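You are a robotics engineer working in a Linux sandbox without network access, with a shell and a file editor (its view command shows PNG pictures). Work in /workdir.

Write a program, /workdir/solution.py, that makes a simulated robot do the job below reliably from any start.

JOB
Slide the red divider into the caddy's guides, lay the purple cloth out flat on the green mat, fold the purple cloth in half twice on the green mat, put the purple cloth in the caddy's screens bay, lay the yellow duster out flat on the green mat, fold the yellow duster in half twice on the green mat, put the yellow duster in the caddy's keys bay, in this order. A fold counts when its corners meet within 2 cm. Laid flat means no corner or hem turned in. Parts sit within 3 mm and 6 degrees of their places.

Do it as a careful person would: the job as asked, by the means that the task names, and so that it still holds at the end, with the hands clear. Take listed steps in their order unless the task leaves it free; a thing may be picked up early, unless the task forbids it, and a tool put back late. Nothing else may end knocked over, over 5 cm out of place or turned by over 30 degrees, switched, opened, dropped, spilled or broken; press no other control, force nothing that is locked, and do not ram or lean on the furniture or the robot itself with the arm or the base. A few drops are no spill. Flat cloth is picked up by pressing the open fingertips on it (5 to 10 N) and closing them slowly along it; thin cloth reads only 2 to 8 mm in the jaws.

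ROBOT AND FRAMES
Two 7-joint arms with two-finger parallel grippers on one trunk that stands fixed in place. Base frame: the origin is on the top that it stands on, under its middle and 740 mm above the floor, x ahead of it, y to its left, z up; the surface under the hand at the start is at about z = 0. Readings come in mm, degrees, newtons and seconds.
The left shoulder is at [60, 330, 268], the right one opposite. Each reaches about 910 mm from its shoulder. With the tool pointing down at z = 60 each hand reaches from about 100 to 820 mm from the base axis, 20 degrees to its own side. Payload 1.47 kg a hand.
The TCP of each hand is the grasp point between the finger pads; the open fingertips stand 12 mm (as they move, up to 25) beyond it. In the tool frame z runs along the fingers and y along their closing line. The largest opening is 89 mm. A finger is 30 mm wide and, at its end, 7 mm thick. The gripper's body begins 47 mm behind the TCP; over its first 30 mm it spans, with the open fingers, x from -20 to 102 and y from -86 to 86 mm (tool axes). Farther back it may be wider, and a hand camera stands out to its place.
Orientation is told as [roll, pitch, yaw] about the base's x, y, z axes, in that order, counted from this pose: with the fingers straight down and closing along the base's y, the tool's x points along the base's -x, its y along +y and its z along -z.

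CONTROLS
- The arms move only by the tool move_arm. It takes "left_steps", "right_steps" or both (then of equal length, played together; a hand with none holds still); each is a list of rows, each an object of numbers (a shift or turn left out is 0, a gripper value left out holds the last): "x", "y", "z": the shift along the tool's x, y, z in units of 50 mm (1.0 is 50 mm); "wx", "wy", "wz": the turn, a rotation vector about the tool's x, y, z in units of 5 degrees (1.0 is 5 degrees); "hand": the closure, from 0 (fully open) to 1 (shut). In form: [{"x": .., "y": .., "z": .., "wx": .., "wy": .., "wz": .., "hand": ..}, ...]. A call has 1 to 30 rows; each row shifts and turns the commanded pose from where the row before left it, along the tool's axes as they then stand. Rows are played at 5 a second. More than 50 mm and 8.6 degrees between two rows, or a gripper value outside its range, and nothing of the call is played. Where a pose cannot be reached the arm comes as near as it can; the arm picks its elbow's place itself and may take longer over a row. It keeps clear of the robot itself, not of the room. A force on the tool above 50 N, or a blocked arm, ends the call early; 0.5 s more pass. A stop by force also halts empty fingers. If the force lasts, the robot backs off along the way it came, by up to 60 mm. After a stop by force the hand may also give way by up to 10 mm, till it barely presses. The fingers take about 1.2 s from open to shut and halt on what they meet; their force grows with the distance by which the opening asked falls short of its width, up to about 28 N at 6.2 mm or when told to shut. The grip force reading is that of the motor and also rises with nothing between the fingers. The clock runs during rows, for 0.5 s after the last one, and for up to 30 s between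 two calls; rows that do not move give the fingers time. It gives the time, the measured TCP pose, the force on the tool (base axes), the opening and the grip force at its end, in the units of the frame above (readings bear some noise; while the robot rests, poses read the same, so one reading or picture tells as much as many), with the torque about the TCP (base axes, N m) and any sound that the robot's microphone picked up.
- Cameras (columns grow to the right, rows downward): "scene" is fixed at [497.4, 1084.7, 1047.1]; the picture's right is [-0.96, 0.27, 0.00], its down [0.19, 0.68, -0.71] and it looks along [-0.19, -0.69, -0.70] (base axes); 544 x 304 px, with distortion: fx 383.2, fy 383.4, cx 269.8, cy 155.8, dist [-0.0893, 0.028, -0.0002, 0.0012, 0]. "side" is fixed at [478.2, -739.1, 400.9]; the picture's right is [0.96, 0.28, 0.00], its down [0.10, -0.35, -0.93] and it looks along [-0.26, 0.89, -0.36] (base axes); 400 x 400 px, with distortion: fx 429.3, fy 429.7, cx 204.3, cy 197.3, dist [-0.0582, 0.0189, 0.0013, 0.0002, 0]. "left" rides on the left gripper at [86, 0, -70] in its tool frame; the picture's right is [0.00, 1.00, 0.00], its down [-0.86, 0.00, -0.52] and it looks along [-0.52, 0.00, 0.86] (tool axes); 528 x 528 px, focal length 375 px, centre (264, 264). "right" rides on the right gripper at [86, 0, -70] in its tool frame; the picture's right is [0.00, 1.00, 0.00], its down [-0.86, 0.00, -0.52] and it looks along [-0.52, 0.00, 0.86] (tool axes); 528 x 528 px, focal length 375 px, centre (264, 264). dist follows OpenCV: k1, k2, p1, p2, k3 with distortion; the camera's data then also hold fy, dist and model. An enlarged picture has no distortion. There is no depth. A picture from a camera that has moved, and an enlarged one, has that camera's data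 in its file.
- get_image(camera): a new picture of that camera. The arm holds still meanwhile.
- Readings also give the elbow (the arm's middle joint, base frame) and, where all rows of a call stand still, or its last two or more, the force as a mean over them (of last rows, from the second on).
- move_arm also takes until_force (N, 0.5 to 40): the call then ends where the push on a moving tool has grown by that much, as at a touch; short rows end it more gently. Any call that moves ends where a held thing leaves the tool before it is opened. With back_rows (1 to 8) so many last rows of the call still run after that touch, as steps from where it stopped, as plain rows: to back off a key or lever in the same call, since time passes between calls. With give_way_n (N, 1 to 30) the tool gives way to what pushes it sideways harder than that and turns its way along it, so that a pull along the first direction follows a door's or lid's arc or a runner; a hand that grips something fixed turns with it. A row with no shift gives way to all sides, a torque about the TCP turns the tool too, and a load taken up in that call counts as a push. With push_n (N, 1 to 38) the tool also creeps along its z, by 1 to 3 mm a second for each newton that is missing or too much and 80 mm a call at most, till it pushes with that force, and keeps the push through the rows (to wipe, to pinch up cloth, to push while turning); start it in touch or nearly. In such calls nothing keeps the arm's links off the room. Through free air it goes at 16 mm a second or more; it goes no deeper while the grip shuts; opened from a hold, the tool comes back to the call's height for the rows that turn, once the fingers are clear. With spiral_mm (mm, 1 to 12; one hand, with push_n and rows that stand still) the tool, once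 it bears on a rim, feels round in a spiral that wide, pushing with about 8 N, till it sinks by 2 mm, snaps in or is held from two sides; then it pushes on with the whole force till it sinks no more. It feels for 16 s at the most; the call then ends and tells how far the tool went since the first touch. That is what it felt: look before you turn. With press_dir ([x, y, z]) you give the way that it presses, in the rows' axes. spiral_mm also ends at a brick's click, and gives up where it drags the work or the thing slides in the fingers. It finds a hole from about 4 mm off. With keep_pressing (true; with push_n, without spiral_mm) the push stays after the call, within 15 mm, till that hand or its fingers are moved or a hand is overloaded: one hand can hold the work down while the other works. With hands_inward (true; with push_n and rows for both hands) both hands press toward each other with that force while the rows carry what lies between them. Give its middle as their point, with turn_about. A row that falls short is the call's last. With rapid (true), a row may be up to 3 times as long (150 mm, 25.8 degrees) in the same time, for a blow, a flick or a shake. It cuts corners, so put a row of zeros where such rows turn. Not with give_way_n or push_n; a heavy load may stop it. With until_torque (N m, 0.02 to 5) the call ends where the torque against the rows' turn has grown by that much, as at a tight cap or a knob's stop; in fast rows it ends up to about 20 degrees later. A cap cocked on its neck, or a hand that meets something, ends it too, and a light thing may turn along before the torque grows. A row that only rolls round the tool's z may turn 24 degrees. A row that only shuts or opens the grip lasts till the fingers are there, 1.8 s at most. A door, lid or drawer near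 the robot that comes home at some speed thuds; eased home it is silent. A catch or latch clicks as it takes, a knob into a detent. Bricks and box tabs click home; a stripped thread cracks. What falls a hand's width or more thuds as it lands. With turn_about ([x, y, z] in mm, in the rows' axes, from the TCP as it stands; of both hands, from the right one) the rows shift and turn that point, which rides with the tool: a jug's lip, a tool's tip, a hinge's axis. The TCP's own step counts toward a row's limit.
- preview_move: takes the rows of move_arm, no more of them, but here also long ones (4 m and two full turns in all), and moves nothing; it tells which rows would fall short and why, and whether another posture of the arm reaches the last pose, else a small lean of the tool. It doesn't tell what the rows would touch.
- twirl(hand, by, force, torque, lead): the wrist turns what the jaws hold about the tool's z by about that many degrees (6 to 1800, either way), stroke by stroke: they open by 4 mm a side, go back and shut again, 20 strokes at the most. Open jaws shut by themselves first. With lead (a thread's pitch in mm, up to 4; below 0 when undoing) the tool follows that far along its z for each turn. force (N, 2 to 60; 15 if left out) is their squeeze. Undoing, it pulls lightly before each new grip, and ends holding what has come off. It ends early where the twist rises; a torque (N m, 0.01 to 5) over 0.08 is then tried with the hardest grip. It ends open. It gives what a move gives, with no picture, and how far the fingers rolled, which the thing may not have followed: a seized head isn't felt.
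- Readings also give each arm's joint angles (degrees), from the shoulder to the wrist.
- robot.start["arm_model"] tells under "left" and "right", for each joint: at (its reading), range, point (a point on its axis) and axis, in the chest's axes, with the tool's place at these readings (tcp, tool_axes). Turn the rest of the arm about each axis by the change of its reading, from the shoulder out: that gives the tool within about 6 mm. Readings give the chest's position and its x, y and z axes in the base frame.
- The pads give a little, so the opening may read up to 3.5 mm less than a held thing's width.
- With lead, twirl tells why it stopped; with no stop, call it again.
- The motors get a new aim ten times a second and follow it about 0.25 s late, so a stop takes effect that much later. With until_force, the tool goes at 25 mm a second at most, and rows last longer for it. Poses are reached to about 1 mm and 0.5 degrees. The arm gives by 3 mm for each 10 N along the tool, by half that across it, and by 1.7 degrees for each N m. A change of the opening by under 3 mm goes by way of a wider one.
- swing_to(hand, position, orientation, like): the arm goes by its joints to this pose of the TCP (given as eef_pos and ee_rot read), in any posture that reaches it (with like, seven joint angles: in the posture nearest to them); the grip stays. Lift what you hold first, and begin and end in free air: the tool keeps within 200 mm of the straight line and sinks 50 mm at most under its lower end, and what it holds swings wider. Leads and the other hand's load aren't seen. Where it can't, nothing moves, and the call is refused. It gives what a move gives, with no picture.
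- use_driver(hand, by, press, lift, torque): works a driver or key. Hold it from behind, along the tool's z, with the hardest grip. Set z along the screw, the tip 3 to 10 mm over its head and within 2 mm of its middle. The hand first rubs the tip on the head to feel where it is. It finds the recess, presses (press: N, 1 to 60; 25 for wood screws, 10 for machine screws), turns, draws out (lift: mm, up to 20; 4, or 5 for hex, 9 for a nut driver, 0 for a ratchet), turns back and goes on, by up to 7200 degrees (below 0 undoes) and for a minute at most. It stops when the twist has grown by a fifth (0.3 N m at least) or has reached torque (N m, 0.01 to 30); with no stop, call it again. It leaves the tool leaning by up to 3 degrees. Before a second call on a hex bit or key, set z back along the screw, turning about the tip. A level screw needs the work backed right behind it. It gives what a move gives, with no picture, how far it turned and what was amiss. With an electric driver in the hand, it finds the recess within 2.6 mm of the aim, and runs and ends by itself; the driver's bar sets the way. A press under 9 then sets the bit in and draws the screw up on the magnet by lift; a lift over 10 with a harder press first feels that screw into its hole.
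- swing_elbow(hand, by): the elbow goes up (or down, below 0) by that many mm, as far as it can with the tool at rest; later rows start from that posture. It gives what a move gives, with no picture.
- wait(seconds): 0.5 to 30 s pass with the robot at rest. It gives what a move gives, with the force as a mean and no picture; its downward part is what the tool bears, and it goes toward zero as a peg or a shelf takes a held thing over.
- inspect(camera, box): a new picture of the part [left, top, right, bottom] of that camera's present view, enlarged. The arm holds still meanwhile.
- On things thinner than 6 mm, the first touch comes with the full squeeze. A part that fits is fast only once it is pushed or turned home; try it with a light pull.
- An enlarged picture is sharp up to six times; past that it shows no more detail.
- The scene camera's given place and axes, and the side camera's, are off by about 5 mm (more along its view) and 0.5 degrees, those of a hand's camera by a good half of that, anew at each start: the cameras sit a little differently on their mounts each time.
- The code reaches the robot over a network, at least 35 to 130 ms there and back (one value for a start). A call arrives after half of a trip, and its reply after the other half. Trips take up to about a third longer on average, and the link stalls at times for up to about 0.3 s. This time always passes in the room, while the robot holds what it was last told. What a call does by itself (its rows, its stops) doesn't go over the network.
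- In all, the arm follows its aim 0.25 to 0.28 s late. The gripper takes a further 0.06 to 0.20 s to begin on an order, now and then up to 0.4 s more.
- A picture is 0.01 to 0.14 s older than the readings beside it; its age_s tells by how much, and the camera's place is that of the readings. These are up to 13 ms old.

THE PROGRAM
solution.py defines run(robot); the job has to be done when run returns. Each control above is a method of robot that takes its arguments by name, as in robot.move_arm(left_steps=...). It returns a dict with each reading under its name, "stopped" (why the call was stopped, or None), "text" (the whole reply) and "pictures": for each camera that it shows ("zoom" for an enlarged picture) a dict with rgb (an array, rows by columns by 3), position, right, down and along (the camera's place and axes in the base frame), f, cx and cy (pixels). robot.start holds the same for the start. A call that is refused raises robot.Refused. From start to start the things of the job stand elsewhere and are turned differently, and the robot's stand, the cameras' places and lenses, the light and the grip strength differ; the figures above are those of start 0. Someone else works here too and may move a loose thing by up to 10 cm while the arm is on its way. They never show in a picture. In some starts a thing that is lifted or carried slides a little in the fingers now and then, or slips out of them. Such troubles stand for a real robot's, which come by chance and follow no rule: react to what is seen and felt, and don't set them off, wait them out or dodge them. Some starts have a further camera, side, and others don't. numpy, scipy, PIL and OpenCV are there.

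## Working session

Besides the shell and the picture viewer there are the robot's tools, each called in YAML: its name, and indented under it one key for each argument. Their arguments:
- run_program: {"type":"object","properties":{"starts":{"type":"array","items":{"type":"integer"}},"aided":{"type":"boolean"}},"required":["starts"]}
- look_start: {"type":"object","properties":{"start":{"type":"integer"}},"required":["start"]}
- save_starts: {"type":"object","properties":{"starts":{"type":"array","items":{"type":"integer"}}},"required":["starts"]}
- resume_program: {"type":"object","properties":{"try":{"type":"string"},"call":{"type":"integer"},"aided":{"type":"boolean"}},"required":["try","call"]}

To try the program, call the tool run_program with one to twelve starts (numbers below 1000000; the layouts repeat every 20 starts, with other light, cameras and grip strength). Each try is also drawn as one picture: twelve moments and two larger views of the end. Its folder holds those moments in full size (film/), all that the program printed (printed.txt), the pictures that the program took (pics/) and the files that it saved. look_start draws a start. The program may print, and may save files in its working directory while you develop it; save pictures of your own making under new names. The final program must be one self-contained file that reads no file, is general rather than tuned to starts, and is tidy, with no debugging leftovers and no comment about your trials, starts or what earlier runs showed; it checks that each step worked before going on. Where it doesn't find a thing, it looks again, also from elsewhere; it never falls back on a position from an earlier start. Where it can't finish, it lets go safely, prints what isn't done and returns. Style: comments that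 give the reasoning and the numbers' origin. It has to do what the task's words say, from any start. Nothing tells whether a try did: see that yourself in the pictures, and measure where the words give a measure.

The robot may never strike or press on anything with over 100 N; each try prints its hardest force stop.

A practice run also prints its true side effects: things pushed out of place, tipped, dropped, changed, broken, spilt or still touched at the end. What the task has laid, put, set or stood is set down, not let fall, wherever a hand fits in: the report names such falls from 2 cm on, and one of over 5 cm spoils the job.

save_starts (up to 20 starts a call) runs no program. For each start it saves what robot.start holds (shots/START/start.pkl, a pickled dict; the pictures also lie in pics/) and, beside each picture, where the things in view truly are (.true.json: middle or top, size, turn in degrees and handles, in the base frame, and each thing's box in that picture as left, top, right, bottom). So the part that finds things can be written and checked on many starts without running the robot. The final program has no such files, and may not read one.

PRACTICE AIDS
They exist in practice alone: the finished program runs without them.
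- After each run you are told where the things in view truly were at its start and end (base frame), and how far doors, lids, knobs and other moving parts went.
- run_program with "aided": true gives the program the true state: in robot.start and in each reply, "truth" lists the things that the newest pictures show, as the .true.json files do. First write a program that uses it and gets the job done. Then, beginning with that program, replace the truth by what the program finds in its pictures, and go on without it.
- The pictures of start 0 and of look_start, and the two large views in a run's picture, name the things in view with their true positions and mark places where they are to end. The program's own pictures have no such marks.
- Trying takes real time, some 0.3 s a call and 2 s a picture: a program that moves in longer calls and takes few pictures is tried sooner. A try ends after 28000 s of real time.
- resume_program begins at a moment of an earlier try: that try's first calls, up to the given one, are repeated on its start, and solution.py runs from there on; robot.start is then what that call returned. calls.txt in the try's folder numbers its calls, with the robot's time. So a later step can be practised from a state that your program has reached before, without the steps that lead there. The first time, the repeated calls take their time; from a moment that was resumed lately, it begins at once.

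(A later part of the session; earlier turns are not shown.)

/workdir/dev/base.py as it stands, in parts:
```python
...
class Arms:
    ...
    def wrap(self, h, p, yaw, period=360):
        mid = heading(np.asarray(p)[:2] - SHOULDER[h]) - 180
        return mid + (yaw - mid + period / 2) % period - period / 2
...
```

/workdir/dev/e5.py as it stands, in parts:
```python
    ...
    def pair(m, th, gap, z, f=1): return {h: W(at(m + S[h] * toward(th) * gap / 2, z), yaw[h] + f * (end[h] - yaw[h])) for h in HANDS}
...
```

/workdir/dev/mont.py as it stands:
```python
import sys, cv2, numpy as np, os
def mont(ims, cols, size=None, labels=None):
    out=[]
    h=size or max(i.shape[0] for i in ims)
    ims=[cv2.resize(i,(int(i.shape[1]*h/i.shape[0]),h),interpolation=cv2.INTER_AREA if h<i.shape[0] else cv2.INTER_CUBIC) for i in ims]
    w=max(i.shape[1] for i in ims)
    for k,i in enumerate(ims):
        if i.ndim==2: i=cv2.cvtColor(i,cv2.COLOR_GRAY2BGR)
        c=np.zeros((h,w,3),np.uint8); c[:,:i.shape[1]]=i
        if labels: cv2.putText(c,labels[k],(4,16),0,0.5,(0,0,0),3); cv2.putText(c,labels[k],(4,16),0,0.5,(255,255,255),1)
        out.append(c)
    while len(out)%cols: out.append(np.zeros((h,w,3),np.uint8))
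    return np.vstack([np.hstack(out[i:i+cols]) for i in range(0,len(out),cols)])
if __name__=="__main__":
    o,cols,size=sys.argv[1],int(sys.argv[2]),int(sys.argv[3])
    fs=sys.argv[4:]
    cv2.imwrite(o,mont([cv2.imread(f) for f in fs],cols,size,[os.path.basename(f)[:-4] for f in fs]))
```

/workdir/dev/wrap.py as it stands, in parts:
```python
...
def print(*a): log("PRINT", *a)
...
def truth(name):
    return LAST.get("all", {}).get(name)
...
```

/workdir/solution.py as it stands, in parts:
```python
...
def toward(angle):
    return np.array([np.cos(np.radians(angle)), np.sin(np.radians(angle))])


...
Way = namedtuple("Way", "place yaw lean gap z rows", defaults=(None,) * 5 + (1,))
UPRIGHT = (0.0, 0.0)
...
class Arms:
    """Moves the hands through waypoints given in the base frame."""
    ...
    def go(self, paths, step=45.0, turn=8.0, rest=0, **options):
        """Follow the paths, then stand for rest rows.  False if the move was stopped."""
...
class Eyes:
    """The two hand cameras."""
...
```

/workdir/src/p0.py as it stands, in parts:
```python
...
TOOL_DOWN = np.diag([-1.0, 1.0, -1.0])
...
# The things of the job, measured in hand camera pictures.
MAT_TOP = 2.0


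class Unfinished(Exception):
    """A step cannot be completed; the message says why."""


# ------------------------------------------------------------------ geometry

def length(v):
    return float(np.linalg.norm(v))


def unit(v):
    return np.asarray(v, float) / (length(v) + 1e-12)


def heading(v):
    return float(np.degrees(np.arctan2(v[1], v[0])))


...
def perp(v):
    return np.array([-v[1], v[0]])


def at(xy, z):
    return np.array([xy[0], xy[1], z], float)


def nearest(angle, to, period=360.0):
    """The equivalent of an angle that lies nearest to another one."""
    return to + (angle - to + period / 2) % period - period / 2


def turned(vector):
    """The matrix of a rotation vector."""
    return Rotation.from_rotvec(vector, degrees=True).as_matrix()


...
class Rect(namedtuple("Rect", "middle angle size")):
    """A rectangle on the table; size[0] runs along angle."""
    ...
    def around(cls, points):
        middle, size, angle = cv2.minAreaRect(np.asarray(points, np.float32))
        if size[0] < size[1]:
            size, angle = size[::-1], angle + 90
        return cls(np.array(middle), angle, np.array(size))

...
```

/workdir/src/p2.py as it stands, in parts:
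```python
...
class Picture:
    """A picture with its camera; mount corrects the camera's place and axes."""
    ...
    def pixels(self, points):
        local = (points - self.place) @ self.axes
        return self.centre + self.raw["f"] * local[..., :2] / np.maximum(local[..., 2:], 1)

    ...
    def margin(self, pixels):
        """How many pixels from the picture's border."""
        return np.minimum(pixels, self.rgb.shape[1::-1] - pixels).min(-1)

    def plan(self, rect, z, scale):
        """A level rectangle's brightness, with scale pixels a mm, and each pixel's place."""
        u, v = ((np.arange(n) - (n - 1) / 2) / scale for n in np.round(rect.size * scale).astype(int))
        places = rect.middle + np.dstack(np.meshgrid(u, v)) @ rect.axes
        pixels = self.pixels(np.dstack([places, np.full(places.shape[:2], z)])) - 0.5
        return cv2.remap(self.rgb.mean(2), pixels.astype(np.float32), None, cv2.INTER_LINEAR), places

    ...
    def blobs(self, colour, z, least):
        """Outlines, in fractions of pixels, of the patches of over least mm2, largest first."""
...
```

View /workdir/tmp/m.png

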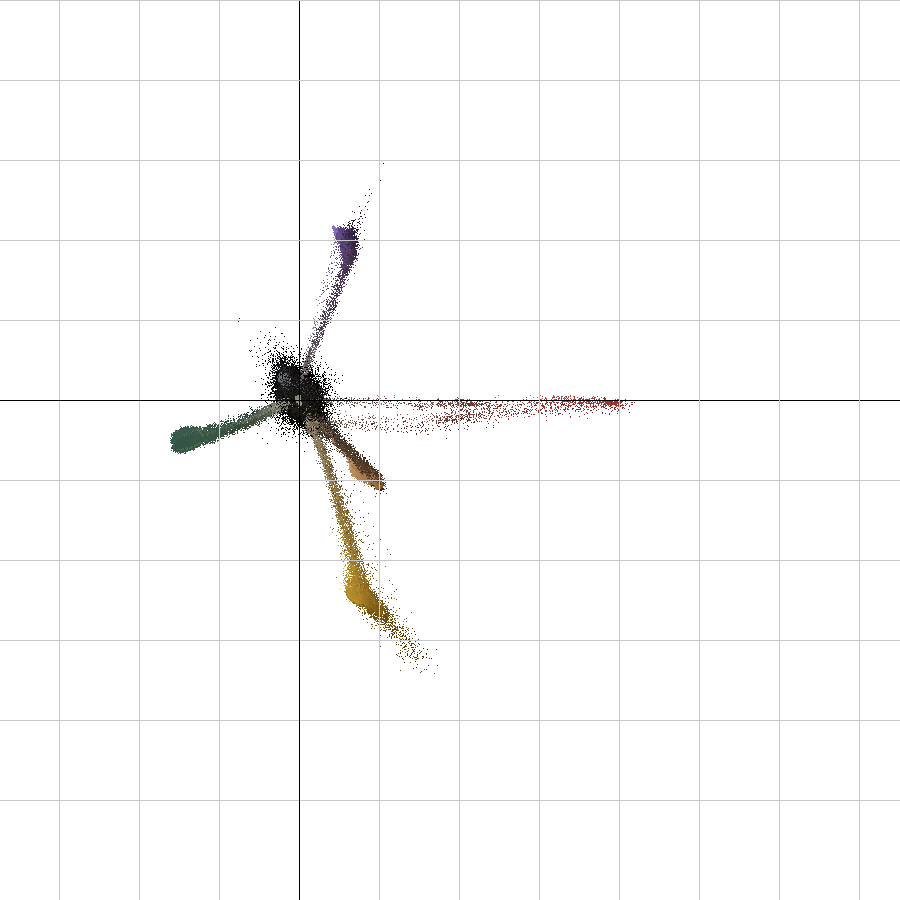

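```bash
cd /workdir && python3 dev/mont.py tmp/m.png 4 400 runs/011_start16/pics/{025_right,028_right,029_zoom,030_zoom,032_right,039_right,047_right,053_right}.png; ls runs/011_start16; sed -n 38,42p runs/011_start16/calls.txt | cut -c1-200
```

```text
calls.txt
film
film.png
k003.pkl
k005.pkl
k007.pkl
k009.pkl
k012.pkl
k014.pkl
k016.pkl
k018.pkl
k020.pkl
k022.pkl
k023.pkl
k024.pkl
k026.pkl
k028.pkl
k030.pkl
k032.pkl
k034.pkl
k036.pkl
k038.pkl
k040.pkl
k043.pkl
log.txt
pics
printed.txt
solution.py
38 59.0 s get_image
39 60.8 s move_arm
40 60.9 s get_image
41 62.5 s move_arm
42 65.9 s move_arm
```

View /workdir/tmp/m.png

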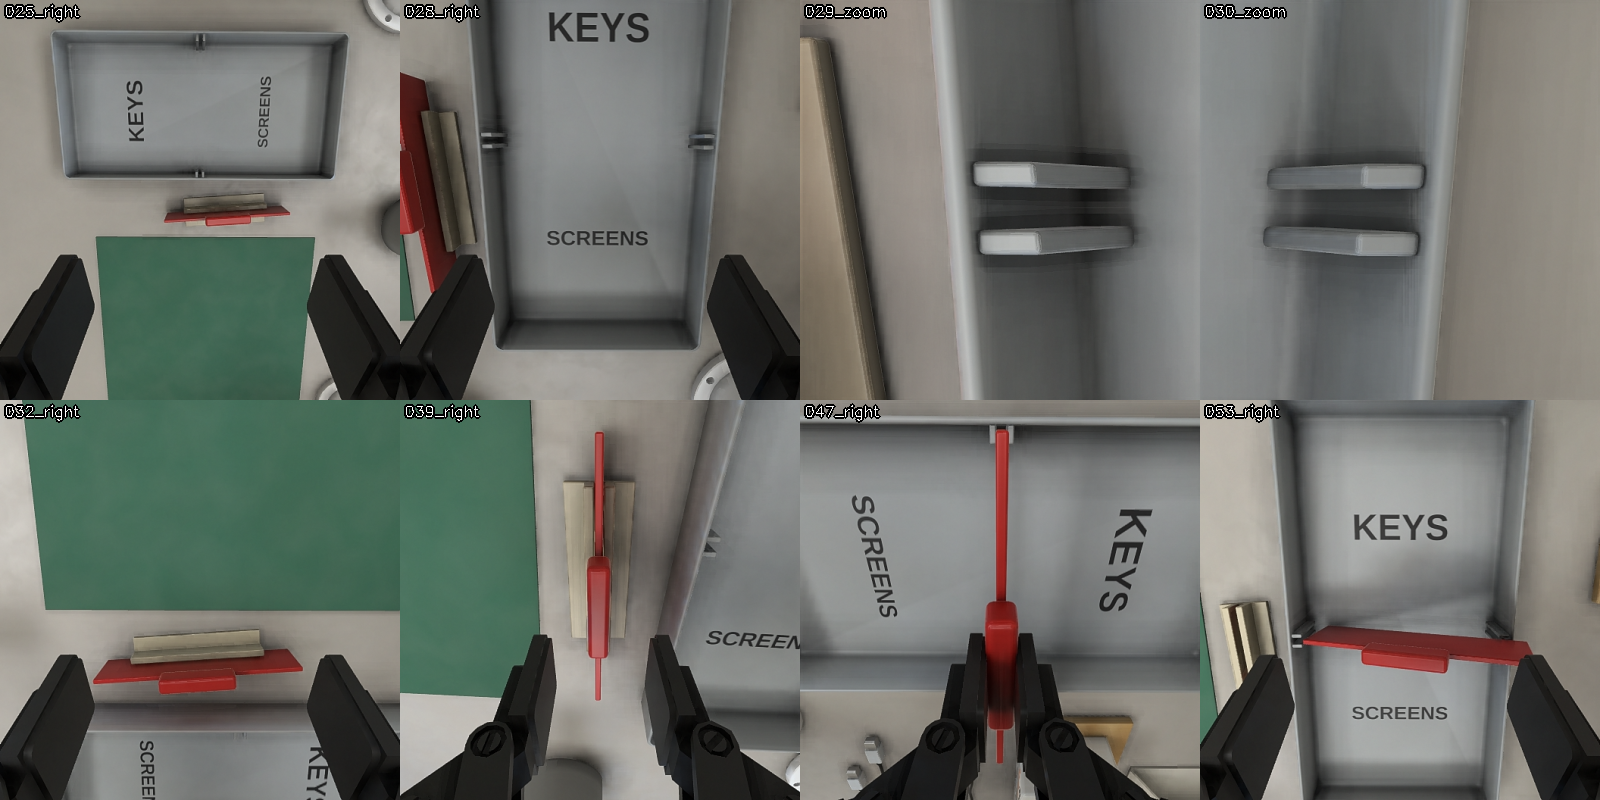

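```bash
cd /workdir && python3 - <<'EOF'
import re
s=open('src/p0.py').read()
s=s.replace('''MAT_TOP = 2.0
''','''MAT_TOP = 2.0
CADDY_SIZE = np.array([360.0, 180.0])
CADDY_FLOOR, CADDY_RIM, GUIDE_TOP = 4.0, 45.0, 43.0
GUIDE_SPAN = 166.0  # between the middles of the two pairs of ribs
# The divider as two boxes (middle, size) about the middle of its lower edge.
DIVIDER_PLATE = np.array([[0, 0, 21.0], [172.0, 3.0, 42.0]])
DIVIDER_TAB = np.array([[0, 0, 50.0], [60.0, 12.0, 16.0]])
CLOTH_SIDE = 252.0
''')
open('src/p0.py','w').write(s)
EOF
cat > src/p3.py <<'EOF'
# ------------------------------------------------- seeing the caddy and divider

def caddy_by_labels(picture):
    """The caddy, roughly, from the two words on its floor; its angle points from SCREENS to KEYS."""
    grey, places = picture.plan(Rect(picture.place[:2], 0.0, np.array([600, 600])), CADDY_FLOOR, 1.0)
    ground = cv2.morphologyEx(grey, cv2.MORPH_CLOSE, np.ones((9, 9)))
    ink = ((grey < 0.72 * ground) & (ground > 50)).astype(np.uint8)
    joined = cv2.morphologyEx(ink, cv2.MORPH_CLOSE, cv2.getStructuringElement(cv2.MORPH_ELLIPSE, (9, 9)))
    contours = cv2.findContours(joined, cv2.RETR_LIST, cv2.CHAIN_APPROX_SIMPLE)[0]
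    words = [Rect.around(places[c[:, 0, 1], c[:, 0, 0]]) for c in contours if cv2.contourArea(c) > 400]
    pairs = []
    for screens, keys in itertools.permutations(words, 2):
        # SCREENS is 84 x 13 mm and KEYS 70 x 19 mm, side by side and 180 mm apart.
        line = keys.middle - screens.middle
        misfit = length(screens.size - (84, 13)) + length(keys.size - (70, 19)) + abs(length(line) - 180)
        misfit += sum(abs(nearest(word.angle - heading(line) - 90, 0, 180)) for word in (screens, keys))
        pairs.append((misfit, Rect(screens.middle + line / 2, heading(line), CADDY_SIZE)))
        if misfit < 40: log("  labels", misfit, screens, keys)  # DEV
    misfit, caddy = min(pairs, key=lambda pair: pair[0], default=(np.inf, None))
    return caddy if misfit < 22 else None


def guide_near(picture, spot, outward):
    """The middle of the pair of ribs near a spot: two bright tops of 8 x 3 mm round a 5 mm slot."""
    scale = 8
    grey, places = picture.plan(Rect(spot, outward, np.array([34, 44])), GUIDE_TOP, scale)
    pattern = np.zeros((15 * scale, 10 * scale), np.float32)
    for first in (2, 10):
        pattern[first * scale:(first + 3) * scale, scale:9 * scale] = 1
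    match = cv2.matchTemplate(grey, cv2.GaussianBlur(pattern, (0, 0), 2), cv2.TM_CCOEFF_NORMED)
    _, best, _, (u, v) = cv2.minMaxLoc(match)
    log("  guide", best, places[v:v + len(pattern), u:u + pattern.shape[1]].mean((0, 1)))  # DEV
    return places[v:v + len(pattern), u:u + pattern.shape[1]].mean((0, 1)) if best > 0.5 else None


def off_divider(picture, pixels, place, axes):
    """About how many mm each pixel lies outside the silhouette of a divider in this pose."""
    signs = np.array(list(itertools.product((-0.5, 0.5), repeat=3)))
    distances = []
    for middle, size in (DIVIDER_PLATE, DIVIDER_TAB):
        corners = picture.pixels(place + (middle + signs * size) @ axes.T)
        hull = corners[cv2.convexHull(corners.astype(np.float32), returnPoints=False)[:, 0]]
        normals = np.array([unit(perp(a - b)) for a, b in zip(hull, np.roll(hull, -1, 0))])
        distances.append((pixels @ normals.T - (hull * normals).sum(1)).max(1))
    return np.min(distances, 0) * length(place + axes @ DIVIDER_TAB[0] - picture.place) / picture.raw["f"]


def fit_divider(pictures, guesses, free=range(6)):
    """The divider's pose (place, axes) that best explains the red outlines, or None.
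    free lists which of its own three shifts and three turns may differ from a guess."""
    outlines = [(p, np.vstack(blobs)) for p in pictures for blobs in [p.blobs("red", 30, 25)] if blobs]
    outlines = [(p, px[p.margin(px) > 3][::2]) for p, px in outlines]
    if not outlines:
        return None
    fits = []
    for place, axes in guesses:
        def pose(x):
            change = np.zeros(6)
            change[list(free)] = x
            return place + axes @ change[:3], axes @ turned(change[3:])

        def off(x):
            return np.concatenate([off_divider(p, px, *pose(x)) for p, px in outlines])

        def misfit(x, soft):
            # An outline inside the silhouette may only be the edge of something in front.
            distance = off(x)
            limit = np.where(distance > 0, 4 * soft, soft)
            return np.r_[distance / np.hypot(1, distance / limit), 0.01 * x]

        x = np.zeros(len(free))
        for soft in (8, 2, 0.5):
            x = least_squares(misfit, x, args=(soft,), diff_step=1e-3, max_nfev=25).x
        fits.append((np.mean(np.abs(off(x)) < 1) - 2 * np.mean(off(x) > 2), pose(x)))
    share, best = max(fits, key=lambda fit: fit[0])
    log("  divider fit", [round(f[0], 2) for f in fits], best[0], Rotation.from_matrix(best[1]).as_euler("xyz", degrees=True))  # DEV
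    return best if share > 0.5 else None


EOF
cat > dev/off.py <<'EOF'
import glob, pickle, sys, os, numpy as np, cv2
np.set_printoptions(precision=1, suppress=True, linewidth=220)
sys.path.insert(0,'/workdir/dev')
from mont import mont
log=print
for f in sorted(glob.glob('/workdir/src/p*.py')): exec(compile(open(f).read(),f,'exec'))
def load(f):
    d=pickle.load(open(f,'rb')); p=Picture(d['raw'],d['mount'],d['white']); p.truth={t['name']:t for t in d['truth'] or []}; p.frame=d['frame']; p.hand=d['hand']; return p
EOF
cat > tmp/t1.py <<'EOF'
exec(open('/workdir/dev/off.py').read())
import time
for d in sorted(glob.glob('runs/011_*')):
    print(d)
    c=caddy_by_labels(load(d+'/k020.pkl'))
    for s,k in ((1,23),(-1,24)): guide_near(load(d+'/k%03d.pkl'%k), np.array([333,-165+83*s+3.]), 90*s)
    P=[load(d+'/k%03d.pkl'%k) for k in (26,28,30)]
    t=P[-1].truth['red divider']; print(t['centre'],t['yaw'])
    t0=time.time()
    r=fit_divider(P,[(at(t['centre'],5)+[8,-8,0],turned([0,0,t['yaw']+3]))]); print(time.time()-t0)
    # dims
    outl=[(p,np.vstack(p.blobs('red',30,25))) for p in P+[load(d+'/k020.pkl')]]
    keepd=DIVIDER_PLATE.copy(),DIVIDER_TAB.copy()
    def f(x):
        DIVIDER_PLATE[:]=[[0,0,x[2]/2],x[:3]]; DIVIDER_TAB[:]=[[0,0,x[6]],x[3:6]]
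        return np.concatenate([off_divider(p,px,at(r[0][:2]+x[7:9],5),turned([0,0,t['yaw']+x[9]])) for p,px in outl])
    print(least_squares(f,[172,3,42,60,12,16,50,0,0,0],loss='cauchy',f_scale=0.4).x)
    DIVIDER_PLATE[:],DIVIDER_TAB[:]=keepd
EOF
python3 tmp/t1.py
```

```text
runs/011_start1
  labels 34.767781816533244 Rect(middle=array([ 418.5, -164.6]), angle=90.0, size=array([79., 21.])) Rect(middle=array([ 239. , -164.1]), angle=90.0, size=array([94., 14.]))
  labels 20.087919418627894 Rect(middle=array([ 239. , -164.1]), angle=90.0, size=array([94., 14.])) Rect(middle=array([ 418.5, -164.6]), angle=90.0, size=array([79., 21.]))
  guide 0.9029619693756104 [329.6 -82.2]
  guide 0.8551987409591675 [ 329.5 -246.2]
[203.0, -25.0, 34.0] -8.0
  divider fit [np.float64(0.78)] [202.2 -25.7   4.4] [-1.9 -0.3 -7.7]
0.1643989086151123
[171.    4.4  39.9  59.5  11.7  12.1  50.   -0.1   1.1   0.1]
runs/011_start14
  labels 34.32229664295249 Rect(middle=array([ 419.2, -166. ]), angle=90.0, size=array([80., 21.])) Rect(middle=array([ 239.2, -165. ]), angle=90.0, size=array([94., 13.]))
  labels 20.837430006432935 Rect(middle=array([ 239.2, -165. ]), angle=90.0, size=array([94., 13.])) Rect(middle=array([ 419.2, -166. ]), angle=90.0, size=array([80., 21.]))
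  guide 0.898707389831543 [329.2 -82.8]
  guide 0.8425540328025818 [ 328.9 -247.1]
[313.0, -27.0, 34.0] 0.0
  divider fit [np.float64(0.83)] [312.1 -28.5   4.8] [-1.9 -0.3 -0.3]
0.14517903327941895
[170.7   4.5  40.4  59.3  11.8  11.   51.1   0.1   1.1  -0.4]
runs/011_start15
  labels 33.03298883685576 Rect(middle=array([ 419.1, -164.7]), angle=90.0, size=array([80., 21.])) Rect(middle=array([ 239.1, -164.2]), angle=90.0, size=array([93., 13.]))
  labels 19.517027306032798 Rect(middle=array([ 239.1, -164.2]), angle=90.0, size=array([93., 13.])) Rect(middle=array([ 419.1, -164.7]), angle=90.0, size=array([80., 21.]))
  guide 0.9040607810020447 [329.4 -82.2]
  guide 0.8435394763946533 [ 329.1 -246.4]
[282.0, -28.0, 34.0] -3.0
  divider fit [np.float64(0.79)] [281.  -28.7   5.3] [-1.9 -0.4 -2.7]
0.2128446102142334
[170.5   4.4  40.7  58.9  11.6  12.9  50.5  -0.1   1.    0.1]
runs/011_start16
  labels 35.318764168110526 Rect(middle=array([ 421.1, -164.7]), angle=90.0, size=array([80., 21.])) Rect(middle=array([ 240.1, -163.7]), angle=90.0, size=array([94., 13.]))
  labels 21.833897531590946 Rect(middle=array([ 240.1, -163.7]), angle=90.0, size=array([94., 13.])) Rect(middle=array([ 421.1, -164.7]), angle=90.0, size=array([80., 21.]))
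  guide 0.8986886739730835 [330.5 -81.5]
  guide 0.8457217812538147 [ 330.2 -246.8]
[293.0, -24.0, 34.0] 4.0
  divider fit [np.float64(0.81)] [293.  -24.6   5.1] [-2.1 -0.2  3.9]
0.16603684425354004
[171.2   4.4  40.9  59.6  11.8  11.6  51.2  -0.1   1.3  -0.2]
runs/011_start17
  labels 33.03297605867372 Rect(middle=array([ 419.7, -166.5]), angle=90.0, size=array([80., 21.])) Rect(middle=array([ 239.7, -166. ]), angle=90.0, size=array([93., 13.]))
  labels 19.51700241200301 Rect(middle=array([ 239.7, -166. ]), angle=90.0, size=array([93., 13.])) Rect(middle=array([ 419.7, -166.5]), angle=90.0, size=array([80., 21.]))
  guide 0.9062446355819702 [329.4 -84.1]
  guide 0.8463281393051147 [ 329.1 -248.4]
[323.0, -24.0, 34.0] -1.0
  divider fit [np.float64(0.68)] [323.3 -27.    4.6] [-2.7 -0.2 -0.6]
0.16071152687072754
[170.4   4.3  40.   59.3  11.6   9.8  51.6  -0.1   1.7   0.3]
runs/011_start18
  guide 0.9078561067581177 [330.1 -82.1]
  guide 0.8598341345787048 [ 330.2 -246.4]
[259.0, -27.0, 34.0] 0.0
  divider fit [np.float64(0.81)] [259.1 -28.2   4. ] [-2.  -0.3  0.6]
0.1304013729095459
[171.    4.3  39.5  59.6  11.6  10.   51.2  -0.1   1.2   0.5]
runs/011_start19
  guide 0.9068530797958374 [329.8 -83. ]
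  guide 0.8591262698173523 [ 329.2 -247.4]
[247.0, -29.0, 34.0] 1.0
  divider fit [np.float64(0.8)] [245.8 -31.    4.7] [-2.  -0.1  0.6]
0.12301969528198242
[170.7   4.2  40.1  59.3  11.5  10.4  51.4   0.1   1.1  -0.5]
runs/011_start4
  labels 33.033004068602786 Rect(middle=array([ 421.2, -164.8]), angle=90.0, size=array([80., 21.])) Rect(middle=array([ 241.2, -164.3]), angle=90.0, size=array([93., 13.]))
  labels 19.51704253777974 Rect(middle=array([ 241.2, -164.3]), angle=90.0, size=array([93., 13.])) Rect(middle=array([ 421.2, -164.8]), angle=90.0, size=array([80., 21.]))
  guide 0.9039593935012817 [330.8 -82.9]
  guide 0.8482850790023804 [ 330.6 -246.8]
[227.0, -31.0, 34.0] 3.0
  divider fit [np.float64(0.79)] [227.8 -32.7   4.4] [-2.  -0.1  3.2]
0.2017679214477539
[170.3   4.3  39.9  59.   11.6  10.8  51.5   0.    1.3   0.1]
```

```bash
cd /workdir && cat > tmp/t2.py <<'EOF'
exec(open('/workdir/dev/off.py').read())
ims=[]
for d in ('18','19','16'):
    picture=load('runs/011_start%s/k020.pkl'%d)
    grey, places = picture.plan(Rect(picture.place[:2], 0.0, np.array([500, 400])), CADDY_FLOOR, 1.0)
    ground = cv2.morphologyEx(grey, cv2.MORPH_CLOSE, np.ones((9, 9)))
    ims+= [grey.astype(np.uint8), np.clip((1-grey/(ground+1))*600,0,255).astype(np.uint8), (grey<0.72*ground).astype(np.uint8)*255]
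cv2.imwrite('tmp/m.png',mont(ims,3,300))
EOF
python3 tmp/t2.py
```

```text
(no output)
```

View /workdir/tmp/m.png

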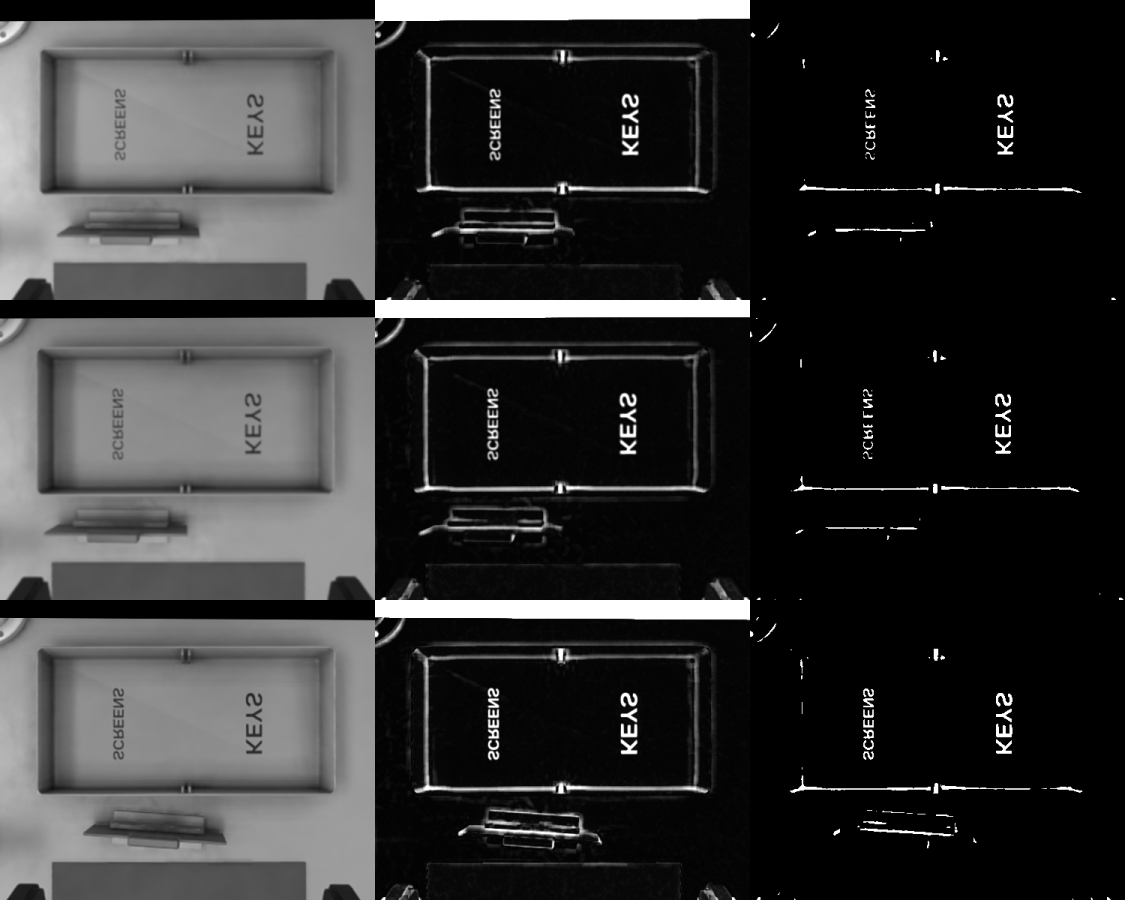

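```bash
cd /workdir && grep -B1 -h "passed its limit" runs/006_*/log.txt | cut -c1-260 | head -40; python3 - <<'EOF'
s=open('/workdir/src/p3.py').read()
s=s.replace('0.72 * ground','0.85 * ground').replace('84 x 13 mm and KEYS 70 x 19','94 x 14 mm and KEYS 80 x 22').replace('(84, 13)','(94, 14)').replace('(70, 19)','(80, 22)').replace('misfit < 22','misfit < 20')
open('/workdir/src/p3.py','w').write(s)
s=open('/workdir/src/p0.py').read()
s=s.replace('[[0, 0, 21.0], [172.0, 3.0, 42.0]]','[[0, 0, 20.0], [171.0, 3.5, 40.0]]').replace('[[0, 0, 50.0], [60.0, 12.0, 16.0]]','[[0, 0, 49.0], [59.0, 11.5, 16.0]]').replace('166.0','164.5')
open('/workdir/src/p0.py','w').write(s)
EOF
python3 tmp/t1.py | grep -E "labels|fit" | cut -c1-150
```

```text
move 12 t=36.6 real=4.4 l [ 286.6  270.2   28.1 -192.3    0.2   -0.1] e[ 1.9 -0.6 -2.9] F[-0.8, 0.0, -0.1] o46.2 r [ 337.5   34.4   30.6 -203.5    0.1    0.2] e[ 0.7 -1.9 -0.4] F[-0.1, -0.8, -0.3] o45.9 
move 9 t=39.5 real=13.2 l [ 289.8  281.5   27.8 -192.3    0.     0.2] e[ 2.7 -0.6 -3.2] F[0.7, -0.7, -0.2] o2.1 r [ 334.7   28.2   29.2 -203.5   -0.4   -0.7] e[ 2.6  2.4 -1.8] F[-0.7, 0.4, 2.2] o2.5 stopped in row 9 (left hand): the force on the tool passed it
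--
move 11 t=37.3 real=5.5 l [ 279.8  299.4   28.9 -178.2    0.1    0.2] e[ 0.8  0.4 -2.1] F[-0.5, -0.1, 0.1] o46.3 r [ 353.1   37.2   30.8 -156.1   -0.1    0.1] e[-0.5 -0.8 -0.2] F[-0.2, 0.2, -0.3] o46.4 
move 15 t=41.1 real=23.3 l [ 279.9  310.6   27.8 -178.4   -0.1    0.7] e[ 1.2  0.1 -3.2] F[-2.1, -0.4, 8.0] o1.4 r [ 357.7   30.    28.5 -155.8   -0.    -0.4] e[-0.6  2.5 -2.5] F[-1.2, 1.4, 1.5] o2.3 stopped in row 15 (left hand): the force on the tool passed 
--
move 15 t=63.4 real=4.6 l [ 324.   219.    30.6 -106.    -0.    -0.1] e[ 0.2  0.  -0.4] F[0.5, -0.6, 0.1] o46.4 r [ 441.3   61.1   30.5 -177.6    0.3    0.3] e[-0.2 -0.7 -0.5] F[-0.5, -0.6, 0.6] o46.0 
move 9 t=66.3 real=10.6 l [ 347.1  212.4   27.7 -105.8   -0.1    0.1] e[ 1.2 -0.1 -3.3] F[-0.7, 1.3, 8.1] o1.7 r [ 441.5   82.8   28.4 -177.8    0.4    0.2] e[ 0.9 -2.  -2.6] F[-0.4, -0.8, 1.7] o2.8 stopped in row 9 (left hand): the force on the tool passed it
--
move 25 t=60.6 real=7.8 l [289.6 317.7  29.6 -22.6   0.1  -0.1] e[ 1.   1.9 -1.4] F[0.0, 0.3, 0.1] o45.4 r [ 400.1  150.8   29.3 -101.    -0.1    0.4] e[-0.3 -2.6 -1.7] F[-0.4, -0.3, -1.0] o46.5 
move 9 t=62.3 real=5.9 l [286.6 310.1  28.2 -22.8   0.1   0.6] e[ 6.8 15.6 -2.8] F[-0.3, 0.0, -0.2] o13.3 r [ 391.   153.7   28.4 -100.6    0.3    0.1] e[13.2 -4.  -2.6] F[0.0, -2.1, 1.5] o15.3 stopped in row 6 (left hand): the force on the tool passed its lim
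--
PLAN 0.46110400025425946 {'left': {'p': array([242.3,  36.1]), 'n': array([1. , 0.1]), 'a': np.float64(55.71774147967564)}, 'right': {'p': array([340.8, -17.1]), 'n': array([-0.3,  1. ]), 'a': np.float64(78.39623970890199)}} {'left': -86.10597761555215, 'right
move 17 t=96.5 real=8.5 l [260.4  40.3  52.  -83.2  -3.    0.9] e[ 3.1  3.1 21. ] F[-0.9, 1.4, 2.2] o51.3 r [ 335.9  -18.1   28.  -165.6    1.     2.2] e[ -0.9 -15.4  -3. ] F[2.5, -0.7, -0.1] o46.2 stopped in row 17 (left hand): the force on the tool passed it
  labels 31.707856529665044 Rect(middle=array([ 419. , -164.6]), angle=90.0, size=array([81., 22.])) Rect(middle=array([ 239. , -164.1]), angle=90.0, 
  labels 1.3190035105941718 Rect(middle=array([ 239. , -164.1]), angle=90.0, size=array([94., 14.])) Rect(middle=array([ 419. , -164.6]), angle=90.0, 
  divider fit [np.float64(0.9)] [202.3 -25.2   5.6] [-0.8 -0.3 -7.7]
  labels 32.90372850172111 Rect(middle=array([ 419.7, -165.5]), angle=90.0, size=array([81., 22.])) Rect(middle=array([ 239.7, -164.5]), angle=90.0, s
  labels 2.6393909792473664 Rect(middle=array([ 239.7, -164.5]), angle=90.0, size=array([95., 14.])) Rect(middle=array([ 419.7, -165.5]), angle=90.0, 
  divider fit [np.float64(0.9)] [312.3 -28.    6. ] [-1.  -0.2 -0.3]
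  labels 31.31778367626931 Rect(middle=array([ 419.1, -164.2]), angle=90.0, size=array([81., 21.])) Rect(middle=array([ 239.1, -164.2]), angle=90.0, s
  labels 2.828442383535253 Rect(middle=array([ 239.1, -164.2]), angle=90.0, size=array([95., 15.])) Rect(middle=array([ 419.1, -164.2]), angle=90.0, s
  divider fit [np.float64(0.89)] [281.1 -28.2   6.4] [-0.8 -0.4 -2.8]
  labels 32.317282879720594 Rect(middle=array([ 420.6, -164.2]), angle=90.0, size=array([81., 22.])) Rect(middle=array([ 240.1, -164.2]), angle=90.0, 
  labels 2.914213562373095 Rect(middle=array([ 240.1, -164.2]), angle=90.0, size=array([95., 15.])) Rect(middle=array([ 420.6, -164.2]), angle=90.0, s
  divider fit [np.float64(0.87)] [293.1 -24.1   6.4] [-1.2 -0.1  3.9]
  labels 31.70785640313384 Rect(middle=array([ 420.2, -167. ]), angle=90.0, size=array([81., 22.])) Rect(middle=array([ 240.2, -166.5]), angle=90.0, s
  labels 1.3190035105941718 Rect(middle=array([ 240.2, -166.5]), angle=90.0, size=array([94., 14.])) Rect(middle=array([ 420.2, -167. ]), angle=90.0, 
  divider fit [np.float64(0.82)] [323.3 -26.6   5.5] [-1.8 -0.1 -0.6]
  labels 32.264337522473745 Rect(middle=array([ 420.4, -164.2]), angle=90.0, size=array([81., 22.])) Rect(middle=array([ 240.4, -164.2]), angle=90.0, 
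  labels 2.0 Rect(middle=array([ 240.4, -164.2]), angle=90.0, size=array([95., 14.])) Rect(middle=array([ 420.4, -164.2]), angle=90.0, size=array([81.
  divider fit [np.float64(0.9)] [259.2 -27.8   5. ] [-1.2 -0.2  0.6]
  labels 31.70785640313384 Rect(middle=array([ 419.8, -165.9]), angle=90.0, size=array([81., 22.])) Rect(middle=array([ 239.8, -165.4]), angle=90.0, s
  labels 1.3190035105941718 Rect(middle=array([ 239.8, -165.4]), angle=90.0, size=array([94., 14.])) Rect(middle=array([ 419.8, -165.9]), angle=90.0, 
  divider fit [np.float64(0.87)] [246.  -30.6   5.7] [-1.1 -0.1  0.6]
  labels 33.47059569138263 Rect(middle=array([ 421.2, -164.8]), angle=90.0, size=array([80., 21.])) Rect(middle=array([ 240.7, -164.3]), angle=90.0, s
  labels 2.818119848884095 Rect(middle=array([ 240.7, -164.3]), angle=90.0, size=array([95., 14.])) Rect(middle=array([ 421.2, -164.8]), angle=90.0, s
  divider fit [np.float64(0.89)] [227.8 -32.3   5.4] [-1.2 -0.   3.2]
```

```bash
cd /workdir && cat > dev/d2.py <<'EOF'
def dev_run(robot):
    A = Arms(robot); E = Eyes(robot, A)
    def reach(h, p, yaw, lean=UPRIGHT, d=None):
        rows, _ = A.rows({h: [Way(at(p, 30), yaw, lean)] + [Way(at(p + d * k, 30)) for k in range(5, 105, 5)]}, 400, 60)
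        t = robot.preview_move(**{h + "_steps": rows[h]})["text"]
        log(h, p, yaw, lean, len(rows[h]) - 20, t[:420].replace("\n", " | "))
    A.go({"left": Way([330, 230, 60], -180, UPRIGHT, 46)})
    for yaw in (-135, -315, -90, -180):
        reach("left", np.array([270., 260]), yaw, d=toward(135))
    reach("left", np.array([440., 280]), -45, toward(45) * 35, toward(45))
    reach("left", np.array([440., 280]), -225, toward(0) * 35, toward(0))
    A.go({"left": Way([450, 300, 60], -225), "right": Way([300, 100, 160], -130, UPRIGHT, 46)})
    for yaw in (-135, 45):
        reach("right", np.array([260., 260]), yaw, d=toward(135))
    reach("right", np.array([440., 90]), -135, toward(-45) * 35, toward(-45))
    reach("right", np.array([440., 90]), -270, toward(0) * 35, toward(0))
EOF
cat > dev/build.sh <<'EOF'
#!/bin/bash
cd /workdir; cat src/p*.py dev/wrap.py dev/$1.py > solution.py; python3 -c "import ast;ast.parse(open('solution.py').read())"; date
EOF
chmod +x dev/build.sh; dev/build.sh d2
```

```text
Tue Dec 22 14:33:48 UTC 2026
```

resume_program:
  try: "011_start16"
  call: 8

```text
start 16: the program ran to its end; ended at 25 s after 14 calls; force stops 0; side effects: none; picture: runs/012_start16/film.png
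truly, at the start (base frame, mm): red divider middle [293.0, -24.0, 34.0], turned 4.0 degrees; purple cloth middle [248.0, 497.0, 20.0], its own corners [[263.0, 506.0, 1.0], [242.0, 410.0, 1.0], [242.0, 420.0, 2.0], [193.0, 580.0, 1.0]], 21% lying open; green mat top [320.0, 190.0, 2.0], turned 90.0 degrees; caddy's screens bay top [240.0, -165.0, 4.0], turned -90.0 degrees; yellow duster middle [456.0, 494.0, 20.0], its own corners [[497.0, 484.0, 1.0], [463.0, 382.0, 1.0], [393.0, 466.0, 38.0], [493.0, 584.0, 1.0]], 28% lying open; caddy's keys bay top [420.0, -165.0, 4.0], turned -90.0 degrees; divider stand middle [293.0, -24.0, 11.0], turned 4.0 degrees; cleaning caddy middle [330.0, -165.0, 23.0], turned -90.0 degrees
truly, at the end (base frame, mm): red divider middle [293.0, -24.0, 34.0], turned 4.0 degrees; purple cloth middle [248.0, 497.0, 20.0], its own corners [[263.0, 506.0, 1.0], [242.0, 410.0, 1.0], [242.0, 420.0, 2.0], [193.0, 580.0, 1.0]], 21% lying open; green mat top [320.0, 190.0, 2.0], turned 90.0 degrees; caddy's screens bay top [240.0, -165.0, 4.0], turned -90.0 degrees; yellow duster middle [456.0, 494.0, 20.0], its own corners [[497.0, 484.0, 1.0], [463.0, 382.0, 1.0], [393.0, 466.0, 38.0], [493.0, 584.0, 1.0]], 28% lying open; caddy's keys bay top [420.0, -165.0, 4.0], turned -90.0 degrees; divider stand middle [293.0, -24.0, 11.0], turned 4.0 degrees; cleaning caddy middle [330.0, -165.0, 23.0], turned -90.0 degrees
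```

```bash
cd /workdir && cut -c1-520 runs/012_*/log.txt
```

```text
  mv#3 19 t=20.4 T=21 l [ 330.8  228.    60.3 -179.8   -0.3    0.2] e[ 0.8 -2.   0.3] F[ 0.8 -0.3  0.1] o46.0  
left [270. 260.] -135 (0.0, 0.0) 1 left hand would fall short: row 12, 13, 14, 15, 16, 17, 18, 19, 20, 21 (row 12: the arm would meet the robot's body; short by 6.0 mm and 0.0 degrees; another posture of the arm reaches the last pose)
left [270. 260.] -315 (0.0, 0.0) 3 left hand would fall short: row 14, 15, 16, 17, 18, 19, 20, 21, 22, 23 (row 14: the arm would meet the robot's body; short by 5.0 mm and 0.0 degrees; another posture of the arm reaches the last pose)
left [270. 260.] -90 (0.0, 0.0) 2 left hand would fall short: row 13, 14, 15, 16, 17, 18, 19, 20, 21, 22 (row 13: the arm would meet the robot's body; short by 6.0 mm and 0.0 degrees; no clear posture reaches the last pose from here; it does with the tool turned by [0.0, 15.0, 0.0] degrees about the base axes)
left [270. 260.] -180 (0.0, 0.0) 1 left hand would fall short: row 12, 13, 14, 15, 16, 17, 18, 19, 20, 21 (row 12: the arm would meet the robot's body; short by 4.0 mm and 0.0 degrees; another posture of the arm reaches the last pose)
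left [440. 280.] -45 [24.7 24.7] 3 every row is in reach
left [440. 280.] -225 [35.  0.] 1 every row is in reach
  mv#10 17 t=24.9 T=28 l [ 451.3  298.9   59.9 -224.9   -0.1    0.2] e[ 1.3 -1.1 -0.1] F[ 0.3  0.5 -0.3] o46.0 r [ 300.3  101.2  162.3 -129.9    0.2    0.1] e[0.3 1.2 2.3] F[-0.4 -0.4 -1.4] o46.7  
right [260. 260.] -135 (0.0, 0.0) 1 every row is in reach
right [260. 260.] 45 (0.0, 0.0) 3 right hand would fall short: row 23 (row 23: the arm would meet the robot's body; short by 7.0 mm and 0.0 degrees; no clear posture reaches the last pose from here; it does with the tool turned by [11.0, 11.0, 0.0] degrees about the base axes)
right [440.  90.] -135 [ 24.7 -24.7] 1 every row is in reach
right [440.  90.] -270 [35.  0.] 3 right hand would fall short: row 16, 17, 18, 19, 20, 21, 22, 23 (row 16: the arm is stretched; short by 4.0 mm and 0.0 degrees; no clear posture reaches the last pose from here; it does with the tool turned by [0.0, -30.0, 0.0] degrees about the base axes)
END real 30.0
```

```bash
cd /workdir && python3 - <<'EOF'
import pickle, numpy as np
s=pickle.load(open('shots/0/start.pkl','rb')); m=s['arm_model']['left']
print(m if not isinstance(m,dict) else {k:v for k,v in m.items()})
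EOF
cat > tmp/t3.py <<'EOF'
exec(open('/workdir/dev/off.py').read())
for d in sorted(glob.glob('runs/011_*')):
  for k in (34,38):
    p=load(d+'/k%03d.pkl'%k); pl,ax=p.frame
    t=p.truth['red divider']; print(d[-7:],t['centre'],t['yaw'],t['tilt'], pl, end='')
    fit_divider([p],[(pl+ax[:,2]*68, ax@TOOL_DOWN)],(0,1,2,4))
  log=lambda *a:0; print('   ',caddy_by_labels(p)); log=print
EOF
python3 tmp/t3.py
```

```text
{'at': [-51.1, -27.44, 13.04, 122.2, 5.99, 84.66, 139.95], 'range': [[-175.0, 175.0], [-116.0, 118.0], [-175.0, 175.0], [-3.0, 181.0], [-175.0, 175.0], [-95.0, 178.0], [-175.0, 175.0]], 'point': [[60.0, 330.0, 0.0], [60.0, 330.0, 0.0], [-24.8, 224.9, 260.1], [12.9, 252.8, 283.6], [284.7, 470.6, 328.5], [284.7, 470.6, 328.5], [342.9, 519.5, 231.5]], 'axis': [[0.0, 0.0, -1.0], [-0.7782, 0.628, 0.0], [0.2894, 0.3586, -0.8875], [-0.6325, 0.7676, 0.1039], [-0.7622, -0.6406, 0.0931], [-0.6434, 0.7655, 0.0], [0.0, 0.0, 1.0]], 'slides': [False, False, False, False, False, False, False], 'tcp': [342.9, 519.5, 81.7], 'tool_axes': [[-1.0, 0.0, 0.0], [0.0, 1.0, 0.0], [0.0, 0.0, -1.0]]}
_start1 [203.0, -26.0, 34.0] -8.0 1 [203.2 -26.   74. ]  divider fit [np.float64(0.82)] [213.8 -27.3  18. ] [  0.    4.4 172.3]
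_start1 [330.0, -166.0, 89.0] 90.0 1 [ 330.1 -165.1  129. ]  divider fit [np.float64(0.89)] [ 329.6 -162.5   67.8] [  0.   -1.1 -90. ]
    Rect(middle=array([ 329.5, -164.5]), angle=-0.15871367813545956, size=array([360., 180.]))
start14 [313.0, -27.0, 34.0] 0.0 1 [313.5 -27.5  73.5]  divider fit [np.float64(0.61)] [318.1 -27.8  27.8] [  0.1  -6.4 179.8]
start14 [331.0, -165.0, 89.0] 90.0 1 [ 330.6 -165.   128. ]  divider fit [np.float64(0.81)] [ 329.8 -160.8   71. ] [  0.   -0.7 -90. ]
    Rect(middle=array([ 329.2, -165.9]), angle=-0.3183065844687376, size=array([360., 180.]))
start15 [282.0, -29.0, 34.0] -3.0 1 [281.2 -28.8  71.9]  divider fit [np.float64(0.72)] [296.6 -29.   22.5] [  0.1   6.2 177.1]
start15 [328.0, -164.0, 90.0] 90.0 1 [ 328.6 -164.6  128.3]  divider fit [np.float64(0.92)] [ 327.5 -157.8   68.8] [ -0.2   2.6 -89.8]
    Rect(middle=array([ 329.3, -165.4]), angle=-0.3183066384339988, size=array([360., 180.]))
start16 [293.0, -25.0, 34.0] 4.0 1 [292.8 -25.2  72.8]  divider fit [np.float64(0.27)] [342.7 -19.5  52.8] [  -0.1   21.6 -175.9]
start16 [330.0, -166.0, 89.0] 90.0 1 [ 329.9 -165.7  127.4]  divider fit [np.float64(0.92)] [ 330.3 -158.    69.4] [ -0.1   2.9 -89.8]
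    Rect(middle=array([ 330.5, -164.8]), angle=-0.31567600521806205, size=array([360., 180.]))
start17 [323.0, -24.0, 34.0] -1.0 1 [323.2 -24.   73.3]  divider fit [np.float64(0.57)] [334.8 -25.3  27.8] [  0.1  -0.4 179. ]
start17 [330.0, -164.0, 89.0] 90.0 0 [ 330.2 -165.1  128.2]  divider fit [np.float64(0.78)] [ 330.4 -163.8   74.2] [  0.1  -4.1 -89.8]
    Rect(middle=array([ 330.4, -167.4]), angle=-0.3174249205858431, size=array([360., 180.]))
start18 [259.0, -28.0, 34.0] 0.0 1 [259.3 -28.   73. ]  divider fit [np.float64(0.51)] [258.7 -27.   87.7] [   0.   -49.  -179.7]
start18 [330.0, -166.0, 84.0] 90.0 0 [ 330.4 -165.6  128.2]  divider fit [np.float64(0.95)] [ 329.9 -163.8   59.5] [ -0.1  -0.  -90.1]
    Rect(middle=array([ 329.9, -164.7]), angle=-0.3174249205858431, size=array([360., 180.]))
start19 [247.0, -30.0, 34.0] 1.0 1 [246.6 -30.5  73.9]  divider fit [np.float64(0.7)] [263.  -30.9  24.4] [   0.     6.9 -179. ]
start19 [330.0, -165.0, 88.0] 90.0 1 [ 329.9 -165.5  128.2]  divider fit [np.float64(0.93)] [ 329.7 -161.1   65.7] [  0.    2.4 -90.2]
    Rect(middle=array([ 329.3, -166. ]), angle=0.0, size=array([360., 180.]))
_start4 [227.0, -31.0, 34.0] 3.0 1 [227.  -30.6  74. ]  divider fit [np.float64(0.53)] [236.1 -30.7  23. ] [   0.2   -1.3 -176.8]
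_start4 [331.0, -166.0, 78.0] 90.0 1 [ 330.6 -165.3  129.8]  divider fit [np.float64(0.87)] [ 332.1 -159.8   57.1] [  0.    2.7 -89.8]
    Rect(middle=array([ 331.3, -165.4]), angle=-0.1587136647184726, size=array([360., 180.]))
```

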